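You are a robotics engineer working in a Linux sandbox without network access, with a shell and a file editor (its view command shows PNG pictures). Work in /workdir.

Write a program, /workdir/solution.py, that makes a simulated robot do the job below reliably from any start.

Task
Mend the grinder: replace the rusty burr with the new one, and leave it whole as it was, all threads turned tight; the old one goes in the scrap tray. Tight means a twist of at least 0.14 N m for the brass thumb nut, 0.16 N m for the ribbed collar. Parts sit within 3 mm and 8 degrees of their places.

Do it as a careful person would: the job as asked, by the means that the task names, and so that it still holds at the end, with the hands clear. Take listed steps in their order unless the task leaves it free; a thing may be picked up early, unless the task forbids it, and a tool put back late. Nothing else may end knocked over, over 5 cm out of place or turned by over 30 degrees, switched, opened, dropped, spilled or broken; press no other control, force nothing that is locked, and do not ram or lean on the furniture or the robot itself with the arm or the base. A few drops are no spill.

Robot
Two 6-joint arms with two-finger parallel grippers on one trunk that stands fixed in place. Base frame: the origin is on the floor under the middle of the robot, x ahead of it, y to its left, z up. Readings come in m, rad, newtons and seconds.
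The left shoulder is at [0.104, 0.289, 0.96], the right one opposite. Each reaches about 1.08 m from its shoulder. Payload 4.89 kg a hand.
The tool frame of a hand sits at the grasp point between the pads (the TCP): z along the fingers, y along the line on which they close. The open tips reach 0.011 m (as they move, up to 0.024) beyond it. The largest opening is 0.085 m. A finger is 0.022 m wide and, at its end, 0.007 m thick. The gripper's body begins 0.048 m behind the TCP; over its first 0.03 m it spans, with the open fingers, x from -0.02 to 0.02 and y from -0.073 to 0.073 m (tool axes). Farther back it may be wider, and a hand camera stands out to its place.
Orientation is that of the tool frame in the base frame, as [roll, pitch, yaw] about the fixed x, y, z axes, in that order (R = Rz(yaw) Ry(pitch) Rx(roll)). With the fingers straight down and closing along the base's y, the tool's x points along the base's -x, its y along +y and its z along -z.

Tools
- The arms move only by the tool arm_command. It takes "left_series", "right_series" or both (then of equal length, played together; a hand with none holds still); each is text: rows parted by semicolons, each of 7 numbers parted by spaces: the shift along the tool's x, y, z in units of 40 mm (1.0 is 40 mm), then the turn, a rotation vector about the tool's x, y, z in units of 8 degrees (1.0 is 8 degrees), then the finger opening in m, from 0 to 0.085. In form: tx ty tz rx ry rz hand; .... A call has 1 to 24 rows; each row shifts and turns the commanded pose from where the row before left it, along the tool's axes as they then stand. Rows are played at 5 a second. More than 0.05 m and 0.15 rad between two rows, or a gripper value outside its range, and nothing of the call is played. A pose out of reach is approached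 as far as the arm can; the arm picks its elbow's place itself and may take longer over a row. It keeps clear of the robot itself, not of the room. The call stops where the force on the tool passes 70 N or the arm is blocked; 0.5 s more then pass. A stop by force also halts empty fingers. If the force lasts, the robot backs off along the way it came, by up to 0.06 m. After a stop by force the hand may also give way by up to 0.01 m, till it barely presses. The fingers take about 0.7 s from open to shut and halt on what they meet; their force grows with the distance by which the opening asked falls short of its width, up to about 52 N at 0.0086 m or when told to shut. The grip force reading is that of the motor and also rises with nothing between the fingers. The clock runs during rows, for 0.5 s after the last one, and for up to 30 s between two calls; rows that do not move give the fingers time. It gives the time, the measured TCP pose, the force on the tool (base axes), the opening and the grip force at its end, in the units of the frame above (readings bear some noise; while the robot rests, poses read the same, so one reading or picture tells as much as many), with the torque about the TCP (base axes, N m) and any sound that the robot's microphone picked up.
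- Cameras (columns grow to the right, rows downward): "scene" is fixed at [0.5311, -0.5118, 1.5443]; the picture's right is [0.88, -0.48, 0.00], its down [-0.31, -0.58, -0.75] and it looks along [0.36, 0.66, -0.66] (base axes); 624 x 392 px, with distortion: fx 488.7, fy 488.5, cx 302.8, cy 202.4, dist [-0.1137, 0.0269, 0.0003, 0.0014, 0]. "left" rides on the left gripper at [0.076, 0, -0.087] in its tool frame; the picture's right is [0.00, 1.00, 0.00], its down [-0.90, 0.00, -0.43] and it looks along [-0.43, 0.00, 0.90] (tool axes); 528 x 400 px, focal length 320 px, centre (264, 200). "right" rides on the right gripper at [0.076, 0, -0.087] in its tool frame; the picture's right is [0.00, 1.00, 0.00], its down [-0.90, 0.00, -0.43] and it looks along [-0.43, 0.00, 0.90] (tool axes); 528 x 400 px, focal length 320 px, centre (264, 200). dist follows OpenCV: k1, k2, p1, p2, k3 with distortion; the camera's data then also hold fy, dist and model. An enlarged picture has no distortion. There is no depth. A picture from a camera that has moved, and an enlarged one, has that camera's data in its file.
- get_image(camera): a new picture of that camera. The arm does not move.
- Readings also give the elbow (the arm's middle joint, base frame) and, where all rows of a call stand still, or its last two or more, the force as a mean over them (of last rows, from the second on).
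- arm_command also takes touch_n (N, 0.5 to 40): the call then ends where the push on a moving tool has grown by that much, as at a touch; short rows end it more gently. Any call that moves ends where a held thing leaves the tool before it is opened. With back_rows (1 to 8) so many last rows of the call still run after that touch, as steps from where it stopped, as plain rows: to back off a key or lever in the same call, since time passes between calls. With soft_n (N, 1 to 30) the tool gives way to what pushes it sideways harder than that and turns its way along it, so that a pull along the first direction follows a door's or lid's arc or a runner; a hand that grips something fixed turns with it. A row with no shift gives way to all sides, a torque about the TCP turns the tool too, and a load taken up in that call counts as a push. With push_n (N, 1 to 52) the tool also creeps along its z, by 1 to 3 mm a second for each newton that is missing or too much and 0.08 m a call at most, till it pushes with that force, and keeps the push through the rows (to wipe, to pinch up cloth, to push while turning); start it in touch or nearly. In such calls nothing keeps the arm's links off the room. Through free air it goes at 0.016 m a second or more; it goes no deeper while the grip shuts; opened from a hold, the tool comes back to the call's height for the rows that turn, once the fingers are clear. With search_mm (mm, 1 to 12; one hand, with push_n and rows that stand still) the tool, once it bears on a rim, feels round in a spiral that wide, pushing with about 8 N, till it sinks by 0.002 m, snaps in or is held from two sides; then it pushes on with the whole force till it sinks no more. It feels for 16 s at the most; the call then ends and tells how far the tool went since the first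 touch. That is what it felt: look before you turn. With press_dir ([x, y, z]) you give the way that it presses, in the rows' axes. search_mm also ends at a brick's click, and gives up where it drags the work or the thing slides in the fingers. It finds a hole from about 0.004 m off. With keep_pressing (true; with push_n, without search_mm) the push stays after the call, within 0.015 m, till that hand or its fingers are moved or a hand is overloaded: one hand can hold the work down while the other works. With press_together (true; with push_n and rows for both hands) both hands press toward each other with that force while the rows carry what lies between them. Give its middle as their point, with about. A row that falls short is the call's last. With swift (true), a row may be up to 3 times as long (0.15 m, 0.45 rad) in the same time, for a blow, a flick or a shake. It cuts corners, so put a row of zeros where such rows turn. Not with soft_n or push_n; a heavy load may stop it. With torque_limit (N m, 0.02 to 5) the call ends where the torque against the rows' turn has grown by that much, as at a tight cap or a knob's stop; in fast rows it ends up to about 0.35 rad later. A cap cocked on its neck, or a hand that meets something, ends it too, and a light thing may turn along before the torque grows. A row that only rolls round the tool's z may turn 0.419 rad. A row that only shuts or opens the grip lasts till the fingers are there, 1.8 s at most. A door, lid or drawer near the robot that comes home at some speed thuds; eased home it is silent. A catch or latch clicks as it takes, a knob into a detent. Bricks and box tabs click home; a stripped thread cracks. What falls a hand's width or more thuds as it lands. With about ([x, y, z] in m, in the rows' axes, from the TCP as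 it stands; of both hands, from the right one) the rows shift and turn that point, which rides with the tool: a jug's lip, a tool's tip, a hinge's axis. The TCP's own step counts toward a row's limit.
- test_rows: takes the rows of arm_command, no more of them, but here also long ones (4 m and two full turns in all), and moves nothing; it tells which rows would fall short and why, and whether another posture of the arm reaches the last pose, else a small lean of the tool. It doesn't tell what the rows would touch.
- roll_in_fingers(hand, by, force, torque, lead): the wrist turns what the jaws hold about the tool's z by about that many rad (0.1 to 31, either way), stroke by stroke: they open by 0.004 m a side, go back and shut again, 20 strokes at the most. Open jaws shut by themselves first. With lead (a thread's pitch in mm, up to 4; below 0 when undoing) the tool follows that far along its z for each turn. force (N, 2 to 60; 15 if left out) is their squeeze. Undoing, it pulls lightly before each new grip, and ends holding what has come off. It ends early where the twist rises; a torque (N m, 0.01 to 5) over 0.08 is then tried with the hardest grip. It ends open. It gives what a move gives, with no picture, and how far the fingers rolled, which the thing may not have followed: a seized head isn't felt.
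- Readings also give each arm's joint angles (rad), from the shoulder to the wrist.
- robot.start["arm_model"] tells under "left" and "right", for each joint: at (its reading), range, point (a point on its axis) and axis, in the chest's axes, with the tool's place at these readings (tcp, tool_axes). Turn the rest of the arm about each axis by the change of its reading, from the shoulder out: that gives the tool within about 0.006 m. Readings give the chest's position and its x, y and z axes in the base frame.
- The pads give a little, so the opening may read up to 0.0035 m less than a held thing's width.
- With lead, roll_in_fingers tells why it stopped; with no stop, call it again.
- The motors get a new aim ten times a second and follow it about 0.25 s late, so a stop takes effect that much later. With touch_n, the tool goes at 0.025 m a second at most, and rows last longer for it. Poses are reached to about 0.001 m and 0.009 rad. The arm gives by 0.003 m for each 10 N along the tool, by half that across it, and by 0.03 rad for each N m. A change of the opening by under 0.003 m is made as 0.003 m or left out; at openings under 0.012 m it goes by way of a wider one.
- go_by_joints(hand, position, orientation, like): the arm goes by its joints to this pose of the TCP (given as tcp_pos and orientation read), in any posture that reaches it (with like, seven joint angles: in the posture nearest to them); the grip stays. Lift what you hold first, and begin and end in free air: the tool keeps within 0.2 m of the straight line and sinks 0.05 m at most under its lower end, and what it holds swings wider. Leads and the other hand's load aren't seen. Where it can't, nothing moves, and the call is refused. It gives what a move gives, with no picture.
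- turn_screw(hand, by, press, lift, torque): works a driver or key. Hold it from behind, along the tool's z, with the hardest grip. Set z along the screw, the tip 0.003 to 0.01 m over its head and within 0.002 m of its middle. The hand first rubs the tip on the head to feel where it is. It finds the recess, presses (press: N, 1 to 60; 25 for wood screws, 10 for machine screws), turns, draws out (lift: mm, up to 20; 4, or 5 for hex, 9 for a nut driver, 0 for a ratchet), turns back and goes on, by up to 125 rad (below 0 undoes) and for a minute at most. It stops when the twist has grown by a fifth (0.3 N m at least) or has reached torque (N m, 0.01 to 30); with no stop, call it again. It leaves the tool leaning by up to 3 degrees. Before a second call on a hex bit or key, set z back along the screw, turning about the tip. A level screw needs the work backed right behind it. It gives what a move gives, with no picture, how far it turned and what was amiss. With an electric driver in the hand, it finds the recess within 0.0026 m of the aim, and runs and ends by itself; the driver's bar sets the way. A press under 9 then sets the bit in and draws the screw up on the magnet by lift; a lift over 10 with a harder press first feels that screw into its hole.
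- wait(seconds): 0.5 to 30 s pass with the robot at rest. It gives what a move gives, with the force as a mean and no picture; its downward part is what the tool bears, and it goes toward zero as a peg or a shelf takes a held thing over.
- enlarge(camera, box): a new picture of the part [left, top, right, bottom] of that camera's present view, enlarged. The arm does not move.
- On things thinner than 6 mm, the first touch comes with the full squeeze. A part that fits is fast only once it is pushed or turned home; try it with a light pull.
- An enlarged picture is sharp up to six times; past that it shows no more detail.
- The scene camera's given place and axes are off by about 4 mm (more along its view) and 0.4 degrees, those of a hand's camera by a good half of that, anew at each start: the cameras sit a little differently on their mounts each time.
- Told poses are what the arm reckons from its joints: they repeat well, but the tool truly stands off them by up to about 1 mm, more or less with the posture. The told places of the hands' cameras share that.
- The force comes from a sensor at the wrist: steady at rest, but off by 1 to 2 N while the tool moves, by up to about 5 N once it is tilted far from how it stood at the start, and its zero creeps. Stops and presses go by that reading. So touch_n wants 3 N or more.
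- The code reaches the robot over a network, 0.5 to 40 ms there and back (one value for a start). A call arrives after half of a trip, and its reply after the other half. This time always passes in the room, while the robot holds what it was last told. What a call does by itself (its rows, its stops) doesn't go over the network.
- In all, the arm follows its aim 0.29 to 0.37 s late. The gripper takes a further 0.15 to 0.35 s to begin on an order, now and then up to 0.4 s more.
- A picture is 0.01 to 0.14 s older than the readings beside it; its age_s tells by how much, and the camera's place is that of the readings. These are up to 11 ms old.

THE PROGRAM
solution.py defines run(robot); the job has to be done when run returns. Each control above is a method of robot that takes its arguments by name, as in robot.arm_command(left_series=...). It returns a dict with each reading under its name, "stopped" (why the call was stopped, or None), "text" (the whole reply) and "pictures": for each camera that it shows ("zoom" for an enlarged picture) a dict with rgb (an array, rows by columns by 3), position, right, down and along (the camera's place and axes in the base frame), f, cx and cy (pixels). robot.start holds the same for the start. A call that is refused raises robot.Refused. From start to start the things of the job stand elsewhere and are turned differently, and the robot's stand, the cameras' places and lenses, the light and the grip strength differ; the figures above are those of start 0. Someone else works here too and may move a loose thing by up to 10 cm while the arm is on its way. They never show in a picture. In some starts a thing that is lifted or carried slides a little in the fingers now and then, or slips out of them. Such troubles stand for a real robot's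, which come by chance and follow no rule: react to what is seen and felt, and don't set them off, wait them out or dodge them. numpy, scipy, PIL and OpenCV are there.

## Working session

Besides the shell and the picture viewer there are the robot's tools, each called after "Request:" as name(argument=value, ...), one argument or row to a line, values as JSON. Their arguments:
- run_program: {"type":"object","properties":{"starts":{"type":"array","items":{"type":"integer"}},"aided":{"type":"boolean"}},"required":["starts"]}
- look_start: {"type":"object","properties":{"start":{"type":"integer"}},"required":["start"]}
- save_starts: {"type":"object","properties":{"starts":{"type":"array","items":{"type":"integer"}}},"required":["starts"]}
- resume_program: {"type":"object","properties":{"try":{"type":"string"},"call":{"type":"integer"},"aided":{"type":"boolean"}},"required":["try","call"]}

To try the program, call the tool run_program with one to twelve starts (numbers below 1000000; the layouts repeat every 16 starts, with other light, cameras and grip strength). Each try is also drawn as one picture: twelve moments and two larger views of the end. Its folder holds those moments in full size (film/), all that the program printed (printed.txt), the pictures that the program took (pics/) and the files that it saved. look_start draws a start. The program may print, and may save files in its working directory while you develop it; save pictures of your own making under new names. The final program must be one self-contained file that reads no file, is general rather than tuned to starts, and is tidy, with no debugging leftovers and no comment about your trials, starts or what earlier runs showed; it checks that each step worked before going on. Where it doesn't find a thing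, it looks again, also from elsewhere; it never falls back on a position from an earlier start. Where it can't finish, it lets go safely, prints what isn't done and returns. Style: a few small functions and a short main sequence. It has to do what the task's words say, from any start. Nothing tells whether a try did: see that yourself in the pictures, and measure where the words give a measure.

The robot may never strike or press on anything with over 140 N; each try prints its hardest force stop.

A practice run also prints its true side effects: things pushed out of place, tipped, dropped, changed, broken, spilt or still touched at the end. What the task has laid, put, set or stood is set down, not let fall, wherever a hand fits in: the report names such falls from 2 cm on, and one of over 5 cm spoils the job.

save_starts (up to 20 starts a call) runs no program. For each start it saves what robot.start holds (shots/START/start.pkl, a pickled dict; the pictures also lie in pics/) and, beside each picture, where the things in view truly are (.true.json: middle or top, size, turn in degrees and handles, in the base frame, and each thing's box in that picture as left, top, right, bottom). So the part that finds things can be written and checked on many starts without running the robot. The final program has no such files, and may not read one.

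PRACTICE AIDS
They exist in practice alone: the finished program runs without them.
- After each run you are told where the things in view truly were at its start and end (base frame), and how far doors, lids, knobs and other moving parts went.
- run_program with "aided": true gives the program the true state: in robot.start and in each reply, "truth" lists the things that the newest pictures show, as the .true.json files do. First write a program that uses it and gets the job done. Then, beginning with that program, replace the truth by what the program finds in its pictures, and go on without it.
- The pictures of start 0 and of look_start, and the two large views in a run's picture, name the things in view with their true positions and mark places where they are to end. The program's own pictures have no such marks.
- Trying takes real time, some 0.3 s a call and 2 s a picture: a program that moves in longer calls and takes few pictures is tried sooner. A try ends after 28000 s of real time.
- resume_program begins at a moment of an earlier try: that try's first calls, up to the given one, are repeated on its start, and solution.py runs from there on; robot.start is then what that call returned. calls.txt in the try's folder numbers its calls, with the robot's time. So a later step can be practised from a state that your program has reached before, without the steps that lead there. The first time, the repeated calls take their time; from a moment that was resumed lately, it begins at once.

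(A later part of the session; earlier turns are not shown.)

Request:
run_program(
  starts=[500057,44,500072,500039,500065,3202],
  aided=true,
)

```text
start 500057: the program ran to its end; ended at 1012 s after 296 calls; force stops 0; side effects: none; picture: runs/059_start500057/film.png
truly, at the start (base frame, m): coffee grinder middle [0.845, 0.178, 0.808], turned -63.0 degrees; new burr middle [0.821, -0.022, 0.755], turned -157.0 degrees; bean hopper middle [0.85, 0.18, 0.899], turned -63.0 degrees; hopper lid middle [0.85, 0.18, 0.941], turned -63.0 degrees; ribbed collar middle [0.85, 0.18, 0.857], turned -63.0 degrees; scrap top [0.969, -0.035, 0.744], turned 28.0 degrees
truly, at the end (base frame, m): coffee grinder middle [0.845, 0.178, 0.808], turned -63.0 degrees; bean hopper middle [0.851, 0.18, 0.899], turned -61.0 degrees; hopper lid middle [0.851, 0.18, 0.941], turned -64.0 degrees; ribbed collar middle [0.85, 0.18, 0.858], turned -61.0 degrees; rusty burr middle [0.967, -0.035, 0.759], turned -62.0 degrees; scrap top [0.969, -0.035, 0.744], turned 28.0 degrees
truly, parts that move: spares box lid flap turns from 90 (shut) to 0 (open) degrees: 0 at the start, 0 to 0 on the way, 0 at the end; spares box left lid wing turns from 90 (shut) to 0 (open) degrees: 0 at the start, 0 to 0 on the way, 0 at the end; spares box lid turns from 90 (shut) to 0 (open) degrees: 0 at the start, 0 to 0 on the way, 0 at the end; spares box right lid wing turns from 90 (shut) to 0 (open) degrees: 0 at the start, 0 to 0 on the way, 0 at the end
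0 drops 0 slips gains [0.92 1.01 1.08] | [294] The grinder is mended.

start 44: the program ran to its end; ended at 986 s after 297 calls; force stops 0; side effects: none; picture: runs/059_start44/film.png
truly, at the start (base frame, m): coffee grinder middle [0.804, 0.194, 0.808], turned -100.0 degrees; new burr middle [0.715, -0.043, 0.755], turned -92.0 degrees; bean hopper middle [0.809, 0.193, 0.899], turned -100.0 degrees; hopper lid middle [0.809, 0.193, 0.941], turned -100.0 degrees; ribbed collar middle [0.809, 0.193, 0.857], turned -100.0 degrees; scrap top [0.854, -0.055, 0.744], turned 177.0 degrees; yellow carton middle [0.715, -0.195, 0.749], turned -86.0 degrees
truly, at the end (base frame, m): coffee grinder middle [0.804, 0.194, 0.808], turned -100.0 degrees; bean hopper middle [0.809, 0.193, 0.899], turned -100.0 degrees; hopper lid middle [0.808, 0.193, 0.941], turned -102.0 degrees; ribbed collar middle [0.809, 0.193, 0.858], turned -99.0 degrees; rusty burr middle [0.853, -0.055, 0.759], turned -94.0 degrees; scrap top [0.854, -0.055, 0.744], turned 177.0 degrees
truly, parts that move: spares box lid flap turns from 90 (shut) to 0 (open) degrees: 0 at the start, 0 to 0 on the way, 0 at the end; spares box left lid wing turns from 90 (shut) to 0 (open) degrees: 0 at the start, 0 to 0 on the way, 0 at the end; spares box lid turns from 90 (shut) to 0 (open) degrees: 0 at the start, 0 to 0 on the way, 0 at the end; spares box right lid wing turns from 90 (shut) to 0 (open) degrees: 0 at the start, 0 to 0 on the way, 0 at the end
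0 drops 0 slips gains [1.09 0.99 0.92] | [295] The grinder is mended.

start 500072: the program ran to its end; ended at 975 s after 298 calls; force stops 0; side effects: none; picture: runs/059_start500072/film.png
truly, at the start (base frame, m): coffee grinder middle [0.909, 0.181, 0.808], turned -139.0 degrees; new burr middle [0.765, 0.08, 0.755], turned 9.0 degrees; bean hopper middle [0.912, 0.177, 0.899], turned -139.0 degrees; hopper lid middle [0.912, 0.177, 0.941], turned -139.0 degrees; ribbed collar middle [0.912, 0.177, 0.857], turned -139.0 degrees; scrap top [0.864, -0.084, 0.744], turned -152.0 degrees; yellow plug middle [0.836, 0.465, 0.746], turned -90.0 degrees; yellow plug middle [0.836, 0.505, 0.746], turned -90.0 degrees; purple plug middle [0.836, 0.54, 0.746], turned -90.0 degrees; purple plug middle [0.836, 0.58, 0.746], turned -90.0 degrees; black plug middle [0.836, 0.614, 0.746], turned -90.0 degrees
truly, at the end (base frame, m): coffee grinder middle [0.908, 0.181, 0.808], turned -139.0 degrees; bean hopper middle [0.911, 0.178, 0.899], turned -141.0 degrees; hopper lid middle [0.911, 0.179, 0.941], turned -139.0 degrees; ribbed collar middle [0.912, 0.177, 0.858], turned -140.0 degrees; rusty burr middle [0.865, -0.082, 0.759], turned -151.0 degrees; scrap top [0.864, -0.084, 0.744], turned -152.0 degrees
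truly, parts that move: spares box lid flap turns from 90 (shut) to 0 (open) degrees: 0 at the start, 0 to 0 on the way, 0 at the end; spares box left lid wing turns from 90 (shut) to 0 (open) degrees: 0 at the start, 0 to 0 on the way, 0 at the end; spares box lid turns from 90 (shut) to 0 (open) degrees: 0 at the start, 0 to 0 on the way, 0 at the end; spares box right lid wing turns from 90 (shut) to 0 (open) degrees: 0 at the start, 0 to 0 on the way, 0 at the end
0 drops 0 slips gains [0.94 1.02 1.05] | [296] The grinder is mended.

start 500039: the program ran to its end; ended at 985 s after 295 calls; force stops 0; side effects: none; picture: runs/059_start500039/film.png
truly, at the start (base frame, m): coffee grinder middle [0.823, 0.256, 0.808], turned -112.0 degrees; new burr middle [0.63, -0.073, 0.755], turned 139.0 degrees; bean hopper middle [0.828, 0.254, 0.899], turned -112.0 degrees; hopper lid middle [0.828, 0.254, 0.941], turned -112.0 degrees; ribbed collar middle [0.828, 0.254, 0.857], turned -112.0 degrees; scrap top [0.722, -0.004, 0.744], turned -92.0 degrees; yellow carton middle [0.665, -0.145, 0.749], turned -86.0 degrees; scrap tray middle [0.722, -0.004, 0.751], turned -92.0 degrees
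truly, at the end (base frame, m): coffee grinder middle [0.823, 0.256, 0.808], turned -112.0 degrees; bean hopper middle [0.828, 0.254, 0.899], turned -113.0 degrees; hopper lid middle [0.828, 0.254, 0.941], turned -112.0 degrees; ribbed collar middle [0.828, 0.254, 0.858], turned -103.0 degrees; rusty burr middle [0.721, -0.005, 0.759], turned -136.0 degrees; scrap top [0.722, -0.004, 0.744], turned -92.0 degrees
truly, parts that move: spares box lid flap turns from 90 (shut) to 0 (open) degrees: 0 at the start, 0 to 0 on the way, 0 at the end; spares box left lid wing turns from 90 (shut) to 0 (open) degrees: 0 at the start, 0 to 0 on the way, 0 at the end; spares box lid turns from 90 (shut) to 0 (open) degrees: 0 at the start, 0 to 0 on the way, 0 at the end; spares box right lid wing turns from 90 (shut) to 0 (open) degrees: 0 at the start, 0 to 0 on the way, 0 at the end; spares box left back ear turns from 90 (shut) to 0 (open) degrees: 0 at the start, 0 to 0 on the way, 0 at the end
0 drops 0 slips gains [1.01 1.   0.99] | [293] The grinder is mended.

start 500065: the program ran to its end; ended at 1245 s after 480 calls; force stops 0; side effects: none; picture: runs/059_start500065/film.png
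truly, at the start (base frame, m): coffee grinder middle [0.848, 0.271, 0.808], turned -83.0 degrees; new burr middle [0.803, 0.032, 0.755], turned 155.0 degrees; bean hopper middle [0.853, 0.271, 0.899], turned -83.0 degrees; hopper lid middle [0.853, 0.271, 0.941], turned -83.0 degrees; ribbed collar middle [0.853, 0.271, 0.857], turned -83.0 degrees; scrap top [0.913, 0.081, 0.744], turned -109.0 degrees
truly, at the end (base frame, m): coffee grinder middle [0.848, 0.271, 0.808], turned -83.0 degrees; bean hopper middle [0.852, 0.272, 0.899], turned -83.0 degrees; hopper lid middle [0.852, 0.271, 0.941], turned -82.0 degrees; ribbed collar middle [0.853, 0.271, 0.858], turned -81.0 degrees; rusty burr middle [0.91, 0.082, 0.759], turned -110.0 degrees; scrap top [0.913, 0.081, 0.744], turned -109.0 degrees
truly, parts that move: spares box lid flap turns from 90 (shut) to 0 (open) degrees: 0 at the start, 0 to 0 on the way, 0 at the end; spares box lid turns from 90 (shut) to 0 (open) degrees: 0 at the start, 0 to 0 on the way, 0 at the end; spares box left lid wing turns from 90 (shut) to 0 (open) degrees: 0 at the start, 0 to 0 on the way, 0 at the end; spares box right lid wing turns from 90 (shut) to 0 (open) degrees: 0 at the start, 0 to 0 on the way, 0 at the end
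0 drops 2 slips gains [0.94 1.   1.06] | [178] the fingers did not close on the thumb nut | [248] the fingers met something on their way to the thumb nut | ... | [278] the fingers did not close on the thumb nut | [478] The grinder is mended.

start 3202: the program ran to its end; ended at 984 s after 307 calls; force stops 0; side effects: none; picture: runs/059_start3202/film.png
truly, at the start (base frame, m): coffee grinder middle [0.798, 0.004, 0.808], turned -94.0 degrees; new burr middle [0.957, -0.079, 0.755], turned 21.0 degrees; bean hopper middle [0.803, 0.004, 0.899], turned -94.0 degrees; hopper lid middle [0.803, 0.004, 0.941], turned -94.0 degrees; ribbed collar middle [0.803, 0.004, 0.857], turned -94.0 degrees; scrap top [0.94, -0.2, 0.744], turned -90.0 degrees; yellow carton middle [0.765, -0.345, 0.749], turned -86.0 degrees
truly, at the end (base frame, m): coffee grinder middle [0.798, 0.004, 0.808], turned -94.0 degrees; new burr middle [0.803, 0.004, 0.85], turned -5.0 degrees; bean hopper middle [0.802, 0.004, 0.899], turned -93.0 degrees; hopper lid middle [0.801, 0.005, 0.941], turned -95.0 degrees; ribbed collar middle [0.803, 0.004, 0.858], turned -91.0 degrees; rusty burr middle [0.939, -0.2, 0.759], turned -89.0 degrees; scrap top [0.94, -0.2, 0.744], turned -90.0 degrees
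truly, parts that move: spares box lid flap turns from 90 (shut) to 0 (open) degrees: 0 at the start, 0 to 0 on the way, 0 at the end; spares box left lid wing turns from 90 (shut) to 0 (open) degrees: 0 at the start, 0 to 0 on the way, 0 at the end; spares box lid turns from 90 (shut) to 0 (open) degrees: 0 at the start, 0 to 0 on the way, 0 at the end; spares box right lid wing turns from 90 (shut) to 0 (open) degrees: 0 at the start, 0 to 0 on the way, 0 at the end
0 drops 0 slips gains [1.04 0.98 0.97] | gains [0.94 1.   1.06] | [305] The grinder is mended.
```

```bash
cd /workdir; cp dev/main.py solution.py; cp dev/main.py dev/main_059.py; ls -d runs/* | tail -6; grep -h "    no \|!!" runs/059_*/log.txt | cut -c1-120 | head -30; grep -h -A12 "= .* ring burr" runs/059_*/log.txt | grep "took\|hold ring\|lower gap" | cut -c1-130 | head -14
```

```text
runs/059_start3202
runs/059_start44
runs/059_start500039
runs/059_start500057
runs/059_start500065
runs/059_start500072
[305 979s] !! The grinder is mended.
[7 7s]     no lid [686.7  33.4 935.5] share 0.43
[8 7s]     no lid [674.7  32.6 935.5] share 0.42
[17 15s]     no new burr [848.27 -47.78 770.  ] share 0.44
[295 981s] !! The grinder is mended.
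[293 981s] !! The grinder is mended.
[8 8s]     no lid [752.32  48.98 935.5 ] share 0.47
[294 1006s] !! The grinder is mended.
[178 553s] !! the fingers did not close on the thumb nut
[182 557s]     no thumb nut [832.33 491.59 753.17] share 0.43
[184 558s]     no thumb nut [832.33 491.59 753.17] share 0.41
[199 581s] !! the thumb nut slipped out of the fingers
[203 584s]     no thumb nut [852.81 271.31 878.86] share 0.51
[205 586s]     no thumb nut [852.81 271.31 878.86] share 0.46
[248 654s] !! the fingers met something on their way to the thumb nut
[266 683s] !! the fingers did not close on the thumb nut
[278 708s] !! the fingers did not close on the thumb nut
[299 728s]     no thumb nut [791.21 263.31 852.  ] share 0.42
[301 728s]     no thumb nut [867.21 272.11 852.  ] share 0.49
[314 756s] !! the thumb nut slipped out of the fingers
[318 762s]     no thumb nut [953.03 594.57 754.  ] share 0.56
[320 764s]     no thumb nut [953.03 594.57 754.  ] share 0.51
[335 775s]     no thumb nut [791.21 264.11 852.  ] share 0.42
[478 1240s] !! The grinder is mended.
[296 970s] !! The grinder is mended.
[105 253s]   took ring burr tilt 0 op 0.0392 ff 43.8
[110 260s]   hold ring burr in tool [-0.22 -0.   12.51] changed [0.   0.   0.08] turn 0.0 share 0.87 op 0.0392 ff 43.7
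[112 262s]   lower gap 0.8 F [-0.1, -0.2, 0.7]
[129 481s]   took thumb nut tilt 1 op 0.0204 ff 43.1
[219 761s]   took ring burr tilt 0 op 0.0392 ff 43.4
[226 768s]   hold ring burr in tool [ 0.4  -0.   12.46] changed [0.   0.   0.06] turn 0.0 share 0.87 op 0.0392 ff 43.0
[228 772s]   lower gap 0.1 F [0.5, 0.3, 1.3]
[239 787s]   took collar tilt 0 op 0.058 ff 42.6
[95 238s]   took ring burr tilt 0 op 0.0394 ff 44.9
[100 246s]   hold ring burr in tool [ 0.01  0.   11.24] changed [0.   0.   0.19] turn 0.0 share 0.88 op 0.0394 ff 45.5
[102 248s]   lower gap 1.2 F [0.3, -0.3, 0.5]
[119 472s]   took thumb nut tilt 0 op 0.0203 ff 45.3
[210 772s]   took ring burr tilt 0 op 0.0394 ff 45.9
[217 780s]   hold ring burr in tool [ 0.91  0.   11.58] changed [0.   0.   0.36] turn 0.0 share 0.89 op 0.0394 ff 46.0
```

```bash
cd /workdir; grep -h "bears" runs/059_*/log.txt | cut -c1-90 | tr '\n' ';' | sed 's/  */ /g'; echo; grep -A9 "mount collar" runs/059_start500039/log.txt | grep "roll\|bears\|press" | cut -c1-130; awk '/mount thumb nut/,/mount ring/' runs/059_start500065/log.txt | grep -v "    no \|RECOVER\|SOUND\|STOP" | sed 's/vs expected \[[^]]*\]//; s/  */ /g' | cut -c1-135 | head -52
```

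```text
[206 742s] bears True [-0.02, -0.02, 0.22, 0.26] z 0.8898;[254 896s] bears True [0.0, -0.01, 0.29, 0.3] z 0.8762;[170 544s] STOP stopped in row 6 (left hand): it sank and bears again, or is held from t;[170 544s] press 8 off [ 0.14 0.29 -0.35] F [-0.7, -0.1, 0.6] it sank and bears again, ;[197 753s] bears True [0.0, 0.02, 0.27, 0.25] z 0.8933;[245 912s] bears True [0.0, 0.01, 0.3, 0.31] z 0.8755;[194 743s] bears True [0.01, 0.02, 0.27, 0.26] z 0.8917;[217 782s] STOP stopped in row 6 (left hand): it sank and bears again, or is held from t;[217 782s] press 8 off [-0.43 -0.76 0.04] F [1.2, 0.2, -0.1] it sank and bears again, o;[243 912s] bears True [-0.01, 0.0, 0.3, 0.34] z 0.8735;[196 770s] bears True [0.0, 0.01, 0.22, 0.29, 0.3] z 0.8924;[244 936s] bears True [0.01, 0.01, 0.3, 0.31] z 0.874;[380 1012s] bears True [0.0, 0.02, 0.23, 0.23] z 0.891;[428 1171s] bears True [0.0, 0.0, 0.31, 0.29] z 0.874;[198 742s] bears True [0.0, -0.01, 0.23, 0.26] z 0.8905;[246 902s] bears True [0.0, 0.0, 0.3, 0.3] z 0.8739;
[237 812s]   press 3 off [ 0.18 -0.01 -1.57] F [0.3, 0.7, 2.8] 
[238 881s]   roll 31 rolled 18.326 z 0.8725 F [0.5, 0.2, -1.5] 
[239 904s]   roll 31 rolled 0.314 z 0.8734 F [0.9, 0.0, -1.8] the twist at the wrist rose to the torque asked for
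[243 912s]   bears True [-0.01, 0.0, 0.3, 0.34] z 0.8735
[172 543s] ===== mount thumb nut
[175 547s] located thumb nut [832.33 491.59 753.17] sl 0.4 share 0.99 err [-0.67 -0.41 -0.83] yaw -82.8 true -83.0 tilt 0 G -83.0
[178 553s] !! the fingers did not close on the thumb nut
[188 565s] searching 0 thumb nut ([0.897, 0.461, 0.747], [0.74, 0.754], 'tilt', 0, 'yaw', -83.0)
[189 565s] sighted thumb nut [895.57 461.09 753.11] share 0.86
[194 570s] located thumb nut [896.47 460.46 753.42] sl 0.6 share 0.98 err [-0.53 -0.54 -0.58] yaw -82.8 true -83.0 tilt 0 G -83.0
[197 577s] took thumb nut tilt 0 op 0.0204 ff 45.6
[199 581s] !! the thumb nut slipped out of the fingers
[208 591s] searching 0 thumb nut ([0.949, 0.585, 0.751], [0.738, 0.763], 'tilt', 90, 'yaw', 46.0)
[237 632s] tumbled 0.1 thumb nut [933.21 568.01 751.9 ] tilt 76 axis 95 share 0.65
[240 638s] not tumbled thumb nut [932.65 574.77 753.62]
[242 640s] tumbled 0.015 thumb nut [930.82 566.75 751.5 ] tilt 81 axis 91 share 0.56
[242 640s] located thumb nut [930.66 573.66 752.64] sl 80.6 share 0.56 err [-18.18 -18.25 0.5 ] yaw 91.4 true 46.0 tilt 90 G -83.0
[245 646s] rescue thumb nut slant 81 -> 9 span 20.5 tool tilt 13 in part 68 spin 1.94
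[248 654s] !! the fingers met something on their way to the thumb nut
[254 662s] located collar [751.63 521.45 777.68] sl 0.2 share 0.80 err [-1.37 -0.55 0.68] yaw -48.6 true -49.0 tilt 0 G -83.0
[258 666s] tumbled 0.015 thumb nut [951.04 568.97 750.66] tilt 91 axis 93 share 0.78
[258 666s] located thumb nut [950.73 575.96 750.5 ] sl 91.4 share 0.78 err [ -2.96 -21.03 -0.34] yaw 92.5 true 46.0 tilt 90 G -83.0
[262 673s] rescue thumb nut slant 91 -> 20 span 20.5 tool tilt 9 in part 83 spin 1.89
[266 683s] !! the fingers did not close on the thumb nut
[270 689s] tumbled 0.015 thumb nut [951.53 571.73 750.54] tilt 90 axis 92 share 0.75
[270 689s] located thumb nut [951.23 578.72 750.5 ] sl 90.3 share 0.75 err [ 1.53 -26.27 0.54] yaw 92.4 true 54.0 tilt 90 G -83.2
[274 696s] rescue thumb nut slant 90 -> 19 span 20.5 tool tilt 8 in part 83 spin 1.89
[278 708s] !! the fingers did not close on the thumb nut
[282 714s] not tumbled thumb nut [951.23 578.72 750.5 ]
[284 716s] not tumbled thumb nut [951.23 578.72 750.5 ]
[288 724s] searching 0 thumb nut ([0.947, 0.599, 0.751], [0.74, 0.761], 'tilt', 90, 'yaw', 53.0)
[303 731s] tumbled 0.1 thumb nut [945.63 599.38 750.54] tilt 90 axis -37 share 0.67
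[306 737s] tumbled 0.015 thumb nut [946.72 598.91 750.5 ] tilt 90 axis -37 share 0.92
[306 737s] located thumb nut [952.35 594.75 750.5 ] sl 90.0 share 0.92 err [-0.28 -0.09 -0.5 ] yaw -36.5 true 53.0 tilt 90 G -83.0
[309 743s] rescue thumb nut slant 90 -> 18 span 20.5 tool tilt 0 in part 90 spin -2.16
[313 754s] took thumb nut tilt 0 op 0.0204 ff 46.2
[314 756s] !! the thumb nut slipped out of the fingers
[324 771s] searching 0 thumb nut ([0.947, 0.599, 0.751], [0.738, 0.763], 'tilt', 90, 'yaw', 53.0)
[339 778s] tumbled 0.1 thumb nut [945.68 598.72 750.56] tilt 90 axis -36 share 0.67
[342 785s] tumbled 0.015 thumb nut [946.39 598.25 750.5 ] tilt 90 axis -37 share 0.93
[342 785s] located thumb nut [951.99 594.05 750.5 ] sl 90.0 share 0.93 err [-0.61 -0.75 -0.5 ] yaw -36.9 true 53.0 tilt 90 G -83.2
[345 790s] rescue thumb nut slant 90 -> 18 span 20.5 tool tilt 0 in part 90 spin -2.16
[349 801s] took thumb nut tilt 0 op 0.0208 ff 45.3
[354 811s] lower gap 2.3 F [0.9, -0.5, 0.7]
[360 820s] tumbled 0.015 thumb nut [682.73 351.07 747.02] tilt 0 axis 13 share 0.92
[361 820s] located thumb nut [682.83 351.08 753.64] sl 0.4 share 0.93 err [-1.17 0.08 -0.36] yaw -156.1 true -8.0 tilt 0 G -83.0
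[364 828s] took thumb nut tilt 0 op 0.0208 ff 46.1
[367 832s] located new burr [852.64 271.01 864.97] sl 0.1 share 0.95 err [-1.36 0.01 -0.03] yaw -173.1 true -173.0 tilt 0 SEATED G -83.
[370 835s] hold thumb nut in tool [-0.07 -0. 11.76] changed [ 0. -0. 0.38] turn 0.0 share 0.88 op 0.0208 ff 45.5
[372 838s] lower gap -1.0 F [-0.9, -0.2, 1.5]
[373 840s] press 3 off [-0.06 -0.14 -1. ] F [-1.0, 0.0, 3.4] 
[374 906s] roll 31 rolled 18.675 z 0.8939 F [-0.6, 0.3, 0.1] 
[375 970s] roll 31 rolled 15.708 z 0.8914 F [-1.1, -0.2, -0.2] 
[376 1005s] roll 31 rolled 3.526 z 0.8909 F [-0.9, 0.1, -0.2] the twist at the wrist rose to the torque asked for
[380 1012s] bears True [0.0, 0.02, 0.23, 0.23] z 0.891
[384 1015s] located thumb nut [852.49 271.18 878.91] sl 0.6 share 0.91 err [-0.51 0.18 -0.09] yaw -83.0 true 32.0 tilt 0 SEATED G -83.0
```

```bash
cd /workdir; cmp solution.py dev/main.py && python3 -c "import solution" && grep -c "truth\|pickle\|open(" solution.py; wc -l solution.py; python3 -m pyflakes solution.py 2>&1 | head -3
```

```text
0
1288 solution.py
python3.13: No module named pyflakes
```

Request:
run_program(
  starts=[81920,81922,81923,81925,81927,81928,81930,81931,81932,81933,81934,81935],
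)

```text
start 81920: the program ran to its end; ended at 983 s after 294 calls; force stops 0; side effects: none; picture: runs/060_start81920/film.png
truly, at the start (base frame, m): coffee grinder middle [0.891, 0.194, 0.808], turned -70.0 degrees; new burr middle [0.739, -0.005, 0.755], turned -120.0 degrees; bean hopper middle [0.896, 0.196, 0.899], turned -70.0 degrees; hopper lid middle [0.896, 0.196, 0.941], turned -70.0 degrees; ribbed collar middle [0.896, 0.196, 0.857], turned -70.0 degrees; scrap top [0.878, -0.025, 0.744], turned -46.0 degrees; yellow carton middle [0.715, -0.195, 0.749], turned -86.0 degrees; green tape roll middle [0.797, -0.195, 0.749], turned -90.0 degrees; yellow plug middle [0.836, 0.515, 0.746], turned -90.0 degrees
truly, at the end (base frame, m): coffee grinder middle [0.891, 0.194, 0.808], turned -70.0 degrees; bean hopper middle [0.895, 0.196, 0.899], turned -70.0 degrees; hopper lid middle [0.894, 0.196, 0.941], turned -70.0 degrees; ribbed collar middle [0.896, 0.196, 0.858], turned -67.0 degrees; rusty burr middle [0.878, -0.024, 0.759], turned -45.0 degrees; scrap top [0.878, -0.025, 0.744], turned -46.0 degrees
truly, parts that move: spares box lid flap turns from 90 (shut) to 0 (open) degrees: 0 at the start, 0 to 0 on the way, 0 at the end; spares box left lid wing turns from 90 (shut) to 0 (open) degrees: 0 at the start, 0 to 0 on the way, 0 at the end; spares box lid turns from 90 (shut) to 0 (open) degrees: 0 at the start, 0 to 0 on the way, 0 at the end; spares box right lid wing turns from 90 (shut) to 0 (open) degrees: 0 at the start, 0 to 0 on the way, 0 at the end
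The grinder is mended.

start 81922: the program ran to its end; ended at 977 s after 305 calls; force stops 0; side effects: none; picture: runs/060_start81922/film.png
truly, at the start (base frame, m): coffee grinder middle [0.798, 0.004, 0.808], turned -94.0 degrees; new burr middle [0.957, -0.079, 0.755], turned 21.0 degrees; bean hopper middle [0.803, 0.004, 0.899], turned -94.0 degrees; hopper lid middle [0.803, 0.004, 0.941], turned -94.0 degrees; ribbed collar middle [0.803, 0.004, 0.857], turned -94.0 degrees; scrap top [0.94, -0.2, 0.744], turned -90.0 degrees
truly, at the end (base frame, m): coffee grinder middle [0.798, 0.004, 0.808], turned -94.0 degrees; new burr middle [0.803, 0.003, 0.85], turned -5.0 degrees; bean hopper middle [0.802, 0.004, 0.899], turned -96.0 degrees; hopper lid middle [0.802, 0.004, 0.941], turned -95.0 degrees; ribbed collar middle [0.803, 0.004, 0.858], turned -93.0 degrees; rusty burr middle [0.938, -0.201, 0.759], turned -89.0 degrees; scrap top [0.94, -0.2, 0.744], turned -90.0 degrees
truly, parts that move: spares box lid flap turns from 90 (shut) to 0 (open) degrees: 0 at the start, 0 to 0 on the way, 0 at the end; spares box left lid wing turns from 90 (shut) to 0 (open) degrees: 0 at the start, 0 to 0 on the way, 0 at the end; spares box lid turns from 90 (shut) to 0 (open) degrees: 0 at the start, 0 to 0 on the way, 0 at the end; spares box right lid wing turns from 90 (shut) to 0 (open) degrees: 0 at the start, 0 to 0 on the way, 0 at the end
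The grinder is mended.

start 81923: the program ran to its end; ended at 993 s after 295 calls; force stops 0; side effects: none; picture: runs/060_start81923/film.png
truly, at the start (base frame, m): coffee grinder middle [0.646, 0.035, 0.808], turned -115.0 degrees; new burr middle [0.785, 0.119, 0.755], turned 25.0 degrees; bean hopper middle [0.651, 0.033, 0.899], turned -115.0 degrees; hopper lid middle [0.651, 0.033, 0.941], turned -115.0 degrees; ribbed collar middle [0.651, 0.033, 0.857], turned -115.0 degrees; scrap top [0.79, -0.15, 0.744], turned -90.0 degrees; yellow carton middle [0.615, -0.295, 0.749], turned -86.0 degrees; green tape roll middle [0.697, -0.295, 0.749], turned -90.0 degrees
truly, at the end (base frame, m): coffee grinder middle [0.646, 0.035, 0.808], turned -115.0 degrees; bean hopper middle [0.65, 0.034, 0.899], turned -113.0 degrees; hopper lid middle [0.65, 0.034, 0.941], turned -116.0 degrees; ribbed collar middle [0.651, 0.033, 0.858], turned -114.0 degrees; rusty burr middle [0.789, -0.149, 0.759], turned -125.0 degrees; scrap top [0.79, -0.15, 0.744], turned -90.0 degrees
truly, parts that move: spares box lid flap turns from 90 (shut) to 0 (open) degrees: 0 at the start, 0 to 0 on the way, 0 at the end; spares box left lid wing turns from 90 (shut) to 0 (open) degrees: 0 at the start, 0 to 0 on the way, 0 at the end; spares box lid turns from 90 (shut) to 0 (open) degrees: 0 at the start, 0 to 0 on the way, 0 at the end; spares box right lid wing turns from 90 (shut) to 0 (open) degrees: 0 at the start, 0 to 0 on the way, 0 at the end
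The grinder is mended.

start 81925: the program ran to its end; ended at 977 s after 295 calls; force stops 0; side effects: none; picture: runs/060_start81925/film.png
truly, at the start (base frame, m): coffee grinder middle [0.813, 0.127, 0.808], turned -120.0 degrees; new burr middle [0.894, -0.015, 0.755], turned 9.0 degrees; bean hopper middle [0.817, 0.124, 0.899], turned -120.0 degrees; hopper lid middle [0.817, 0.124, 0.941], turned -120.0 degrees; ribbed collar middle [0.817, 0.124, 0.857], turned -120.0 degrees; scrap top [0.808, -0.121, 0.744], turned 104.0 degrees
truly, at the end (base frame, m): coffee grinder middle [0.813, 0.127, 0.808], turned -120.0 degrees; bean hopper middle [0.816, 0.124, 0.899], turned -125.0 degrees; hopper lid middle [0.816, 0.124, 0.941], turned -120.0 degrees; ribbed collar middle [0.817, 0.124, 0.858], turned -118.0 degrees; rusty burr middle [0.807, -0.12, 0.759], turned -121.0 degrees; scrap top [0.808, -0.121, 0.744], turned 104.0 degrees
truly, parts that move: spares box lid flap turns from 90 (shut) to 0 (open) degrees: 0 at the start, 0 to 0 on the way, 0 at the end; spares box left lid wing turns from 90 (shut) to 0 (open) degrees: 0 at the start, 0 to 0 on the way, 0 at the end; spares box lid turns from 90 (shut) to 0 (open) degrees: 0 at the start, 0 to 0 on the way, 0 at the end; spares box right lid wing turns from 90 (shut) to 0 (open) degrees: 0 at the start, 0 to 0 on the way, 0 at the end
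The grinder is mended.

start 81927: the program ran to its end; ended at 962 s after 294 calls; force stops 0; side effects: none; picture: runs/060_start81927/film.png
truly, at the start (base frame, m): coffee grinder middle [0.823, 0.256, 0.808], turned -112.0 degrees; new burr middle [0.63, -0.073, 0.755], turned 139.0 degrees; bean hopper middle [0.828, 0.254, 0.899], turned -112.0 degrees; hopper lid middle [0.828, 0.254, 0.941], turned -112.0 degrees; ribbed collar middle [0.828, 0.254, 0.857], turned -112.0 degrees; scrap top [0.722, -0.004, 0.744], turned -92.0 degrees; yellow carton middle [0.665, -0.145, 0.749], turned -86.0 degrees
truly, at the end (base frame, m): coffee grinder middle [0.823, 0.256, 0.808], turned -112.0 degrees; bean hopper middle [0.827, 0.254, 0.899], turned -115.0 degrees; hopper lid middle [0.827, 0.254, 0.941], turned -112.0 degrees; ribbed collar middle [0.828, 0.254, 0.858], turned -111.0 degrees; rusty burr middle [0.722, -0.003, 0.759], turned -137.0 degrees; scrap top [0.722, -0.004, 0.744], turned -92.0 degrees
truly, parts that move: spares box lid flap turns from 90 (shut) to 0 (open) degrees: 0 at the start, 0 to 0 on the way, 0 at the end; spares box left lid wing turns from 90 (shut) to 0 (open) degrees: 0 at the start, 0 to 0 on the way, 0 at the end; spares box lid turns from 90 (shut) to 0 (open) degrees: 0 at the start, 0 to 0 on the way, 0 at the end; spares box right lid wing turns from 90 (shut) to 0 (open) degrees: 0 at the start, 0 to 0 on the way, 0 at the end; spares box left back ear turns from 90 (shut) to 0 (open) degrees: 0 at the start, 0 to 0 on the way, 0 at the end
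The grinder is mended.

start 81928: the program ran to its end; ended at 968 s after 302 calls; force stops 0; side effects: none; picture: runs/060_start81928/film.png
truly, at the start (base frame, m): coffee grinder middle [0.909, 0.181, 0.808], turned -139.0 degrees; new burr middle [0.765, 0.08, 0.755], turned 9.0 degrees; bean hopper middle [0.912, 0.177, 0.899], turned -139.0 degrees; hopper lid middle [0.912, 0.177, 0.941], turned -139.0 degrees; ribbed collar middle [0.912, 0.177, 0.857], turned -139.0 degrees; scrap top [0.864, -0.084, 0.744], turned -152.0 degrees
truly, at the end (base frame, m): coffee grinder middle [0.909, 0.181, 0.808], turned -139.0 degrees; bean hopper middle [0.912, 0.177, 0.899], turned -140.0 degrees; hopper lid middle [0.911, 0.177, 0.941], turned -124.0 degrees; ribbed collar middle [0.912, 0.177, 0.858], turned -132.0 degrees; rusty burr middle [0.863, -0.083, 0.759], turned -152.0 degrees; scrap top [0.864, -0.084, 0.744], turned -152.0 degrees
truly, parts that move: spares box lid flap turns from 90 (shut) to 0 (open) degrees: 0 at the start, 0 to 0 on the way, 0 at the end; spares box left lid wing turns from 90 (shut) to 0 (open) degrees: 0 at the start, 0 to 0 on the way, 0 at the end; spares box lid turns from 90 (shut) to 0 (open) degrees: 0 at the start, 0 to 0 on the way, 0 at the end; spares box right lid wing turns from 90 (shut) to 0 (open) degrees: 0 at the start, 0 to 0 on the way, 0 at the end
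the lid slipped out of the fingers
The grinder is mended.

start 81930: the program ran to its end; ended at 953 s after 295 calls; force stops 0; side effects: none; picture: runs/060_start81930/film.png
truly, at the start (base frame, m): coffee grinder middle [0.707, 0.072, 0.808], turned -38.0 degrees; new burr middle [0.887, -0.045, 0.755], turned -64.0 degrees; bean hopper middle [0.71, 0.076, 0.899], turned -38.0 degrees; hopper lid middle [0.71, 0.076, 0.941], turned -38.0 degrees; ribbed collar middle [0.71, 0.076, 0.857], turned -38.0 degrees; scrap top [0.84, -0.15, 0.744], turned -90.0 degrees; yellow carton middle [0.665, -0.295, 0.749], turned -86.0 degrees; green tape roll middle [0.747, -0.295, 0.749], turned -90.0 degrees
truly, at the end (base frame, m): coffee grinder middle [0.707, 0.072, 0.808], turned -38.0 degrees; bean hopper middle [0.71, 0.076, 0.899], turned -39.0 degrees; hopper lid middle [0.71, 0.076, 0.941], turned -39.0 degrees; ribbed collar middle [0.71, 0.076, 0.858], turned -37.0 degrees; rusty burr middle [0.841, -0.151, 0.759], turned -45.0 degrees; scrap top [0.84, -0.15, 0.744], turned -90.0 degrees
truly, parts that move: spares box lid flap turns from 90 (shut) to 0 (open) degrees: 0 at the start, 0 to 0 on the way, 0 at the end; spares box left lid wing turns from 90 (shut) to 0 (open) degrees: 0 at the start, 0 to 0 on the way, 0 at the end; spares box lid turns from 90 (shut) to 0 (open) degrees: 0 at the start, 0 to 0 on the way, 0 at the end; spares box right lid wing turns from 90 (shut) to 0 (open) degrees: 0 at the start, 0 to 0 on the way, 0 at the end
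The grinder is mended.

start 81931: the program ran to its end; ended at 987 s after 296 calls; force stops 0; side effects: none; picture: runs/060_start81931/film.png
truly, at the start (base frame, m): coffee grinder middle [0.754, 0.138, 0.808], turned -70.0 degrees; new burr middle [0.702, 0.014, 0.755], turned 65.0 degrees; bean hopper middle [0.759, 0.139, 0.899], turned -70.0 degrees; hopper lid middle [0.759, 0.139, 0.941], turned -70.0 degrees; ribbed collar middle [0.759, 0.139, 0.857], turned -70.0 degrees; scrap top [0.79, -0.05, 0.744], turned -90.0 degrees; yellow carton middle [0.615, -0.195, 0.749], turned -86.0 degrees; green tape roll middle [0.697, -0.195, 0.749], turned -90.0 degrees
truly, at the end (base frame, m): coffee grinder middle [0.754, 0.138, 0.808], turned -70.0 degrees; bean hopper middle [0.76, 0.14, 0.899], turned -68.0 degrees; hopper lid middle [0.76, 0.139, 0.941], turned -70.0 degrees; ribbed collar middle [0.759, 0.139, 0.858], turned -67.0 degrees; rusty burr middle [0.787, -0.049, 0.759], turned -91.0 degrees; scrap top [0.79, -0.05, 0.744], turned -90.0 degrees
truly, parts that move: spares box lid flap turns from 90 (shut) to 0 (open) degrees: 0 at the start, 0 to 0 on the way, 0 at the end; spares box lid turns from 90 (shut) to 0 (open) degrees: 0 at the start, 0 to 0 on the way, 0 at the end; spares box left lid wing turns from 90 (shut) to 0 (open) degrees: 0 at the start, 0 to 0 on the way, 0 at the end; spares box right lid wing turns from 90 (shut) to 0 (open) degrees: 0 at the start, 0 to 0 on the way, 0 at the end
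The grinder is mended.

start 81932: the program ran to its end; ended at 988 s after 294 calls; force stops 0; side effects: none; picture: runs/060_start81932/film.png
truly, at the start (base frame, m): coffee grinder middle [0.804, 0.193, 0.808], turned -100.0 degrees; new burr middle [0.715, -0.043, 0.755], turned -92.0 degrees; bean hopper middle [0.809, 0.193, 0.899], turned -100.0 degrees; hopper lid middle [0.809, 0.193, 0.941], turned -100.0 degrees; ribbed collar middle [0.809, 0.193, 0.857], turned -100.0 degrees; scrap top [0.854, -0.055, 0.744], turned 177.0 degrees
truly, at the end (base frame, m): coffee grinder middle [0.804, 0.193, 0.808], turned -100.0 degrees; bean hopper middle [0.808, 0.193, 0.899], turned -99.0 degrees; hopper lid middle [0.808, 0.193, 0.941], turned -99.0 degrees; ribbed collar middle [0.809, 0.192, 0.858], turned -99.0 degrees; rusty burr middle [0.852, -0.056, 0.759], turned -93.0 degrees; scrap top [0.854, -0.055, 0.744], turned 177.0 degrees
truly, parts that move: spares box lid flap turns from 90 (shut) to 0 (open) degrees: 0 at the start, 0 to 0 on the way, 0 at the end; spares box left lid wing turns from 90 (shut) to 0 (open) degrees: 0 at the start, 0 to 0 on the way, 0 at the end; spares box lid turns from 90 (shut) to 0 (open) degrees: 0 at the start, 0 to 0 on the way, 0 at the end; spares box right lid wing turns from 90 (shut) to 0 (open) degrees: 0 at the start, 0 to 0 on the way, 0 at the end
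The grinder is mended.

start 81933: the program ran to its end; ended at 1013 s after 298 calls; force stops 0; side effects: none; picture: runs/060_start81933/film.png
truly, at the start (base frame, m): coffee grinder middle [0.851, 0.075, 0.808], turned -87.0 degrees; new burr middle [0.686, -0.175, 0.755], turned 118.0 degrees; bean hopper middle [0.856, 0.076, 0.899], turned -87.0 degrees; hopper lid middle [0.856, 0.076, 0.941], turned -87.0 degrees; ribbed collar middle [0.856, 0.076, 0.857], turned -87.0 degrees; scrap top [0.657, 0.075, 0.744], turned 162.0 degrees; yellow carton middle [0.615, -0.245, 0.749], turned -86.0 degrees
truly, at the end (base frame, m): coffee grinder middle [0.851, 0.075, 0.808], turned -87.0 degrees; bean hopper middle [0.856, 0.076, 0.899], turned -87.0 degrees; hopper lid middle [0.857, 0.076, 0.941], turned -86.0 degrees; ribbed collar middle [0.856, 0.076, 0.858], turned -84.0 degrees; rusty burr middle [0.656, 0.076, 0.759], turned -109.0 degrees; scrap top [0.657, 0.075, 0.744], turned 162.0 degrees
truly, parts that move: spares box lid flap turns from 90 (shut) to 0 (open) degrees: 0 at the start, 0 to 0 on the way, 0 at the end; spares box lid turns from 90 (shut) to 0 (open) degrees: 0 at the start, 0 to 0 on the way, 0 at the end; spares box left lid wing turns from 90 (shut) to 0 (open) degrees: 0 at the start, 0 to 0 on the way, 0 at the end; spares box right lid wing turns from 90 (shut) to 0 (open) degrees: 0 at the start, 0 to 0 on the way, 0 at the end; spares box back wall turns from 90 (shut) to 0 (open) degrees: -0 at the start, -0 to -0 on the way, -0 at the end
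The grinder is mended.

start 81934: the program ran to its end; ended at 1118 s after 368 calls; force stops 0; side effects: none; picture: runs/060_start81934/film.png
truly, at the start (base frame, m): coffee grinder middle [0.891, 0.253, 0.808], turned -34.0 degrees; new burr middle [0.769, 0.205, 0.755], turned -162.0 degrees; bean hopper middle [0.893, 0.258, 0.899], turned -34.0 degrees; hopper lid middle [0.893, 0.258, 0.941], turned -34.0 degrees; ribbed collar middle [0.893, 0.258, 0.857], turned -34.0 degrees; scrap top [0.89, 0.0, 0.744], turned -90.0 degrees
truly, at the end (base frame, m): coffee grinder middle [0.891, 0.253, 0.808], turned -33.0 degrees; bean hopper middle [0.893, 0.258, 0.899], turned -35.0 degrees; hopper lid middle [0.893, 0.258, 0.941], turned -34.0 degrees; ribbed collar middle [0.893, 0.258, 0.858], turned -33.0 degrees; rusty burr middle [0.887, -0.001, 0.759], turned -46.0 degrees; scrap top [0.89, 0.0, 0.744], turned -90.0 degrees
truly, parts that move: spares box lid flap turns from 90 (shut) to 0 (open) degrees: 0 at the start, 0 to 0 on the way, 0 at the end; spares box right lid wing turns from 90 (shut) to 0 (open) degrees: 0 at the start, 0 to 0 on the way, 0 at the end; spares box lid turns from 90 (shut) to 0 (open) degrees: 0 at the start, 0 to 0 on the way, 0 at the end
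the ring burr slipped out of the fingers
The grinder is mended.

start 81935: the program ran to its end; ended at 1012 s after 297 calls; force stops 0; side effects: none; picture: runs/060_start81935/film.png
truly, at the start (base frame, m): coffee grinder middle [0.852, 0.154, 0.808], turned -158.0 degrees; new burr middle [0.736, 0.096, 0.755], turned -40.0 degrees; bean hopper middle [0.854, 0.15, 0.899], turned -158.0 degrees; hopper lid middle [0.854, 0.15, 0.941], turned -158.0 degrees; ribbed collar middle [0.854, 0.15, 0.857], turned -158.0 degrees; scrap top [0.818, -0.05, 0.744], turned 75.0 degrees; yellow carton middle [0.765, -0.195, 0.749], turned -86.0 degrees
truly, at the end (base frame, m): coffee grinder middle [0.852, 0.154, 0.808], turned -158.0 degrees; bean hopper middle [0.853, 0.15, 0.899], turned -158.0 degrees; hopper lid middle [0.853, 0.149, 0.941], turned -158.0 degrees; ribbed collar middle [0.854, 0.15, 0.858], turned -156.0 degrees; rusty burr middle [0.815, -0.05, 0.759], turned -151.0 degrees; scrap top [0.818, -0.05, 0.744], turned 75.0 degrees
truly, parts that move: spares box lid flap turns from 90 (shut) to 0 (open) degrees: 0 at the start, 0 to 0 on the way, 0 at the end; spares box left lid wing turns from 90 (shut) to 0 (open) degrees: 0 at the start, 0 to 0 on the way, 0 at the end; spares box lid turns from 90 (shut) to 0 (open) degrees: 0 at the start, 0 to 0 on the way, 0 at the end
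The grinder is mended.
```

```bash
cd /workdir && cmp solution.py dev/main.py && wc -l solution.py && ls && ls tries 2>/dev/null | tail -20; cat dev/ends.py
```

```text
1288 solution.py
dev
log.txt
pics
runs
shots
solution.py
start0
"""the close view after the collar is screwed on (burr, nut and ring still show), for each try"""
import sys, glob, numpy as np, cv2
from PIL import Image
ims = []
for run in sorted(glob.glob(f'runs/{sys.argv[1]}')):
    f = sorted(glob.glob(run + '/pics/*_zoom.png'), key=lambda x: int(x.split('/')[-1].split('_')[0]))
    rgb = np.array(Image.open(f[-int(sys.argv[2])]).convert('RGB'))[:, 64:-64]
    rgb = cv2.resize(np.uint8(255 * (rgb / 255) ** 0.7), (330, 330), interpolation=cv2.INTER_AREA); cv2.putText(rgb, run.split('start')[1], (5, 20), 0, 0.7, (255, 255, 0), 2); ims.append(rgb)
while len(ims) % 4: ims.append(0 * ims[0])
Image.fromarray(np.vstack([np.hstack(ims[k:k + 4]) for k in range(0, len(ims), 4)])).save('dev/o.png')
```

```bash
cd /workdir && python3 dev/ends.py '060_*' 10 && ls runs | tail -15
```

```text
059_start500057
059_start500065
059_start500072
060_start81920
060_start81922
060_start81923
060_start81925
060_start81927
060_start81928
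060_start81930
060_start81931
060_start81932
060_start81933
060_start81934
060_start81935
```

View /workdir/dev/o.png

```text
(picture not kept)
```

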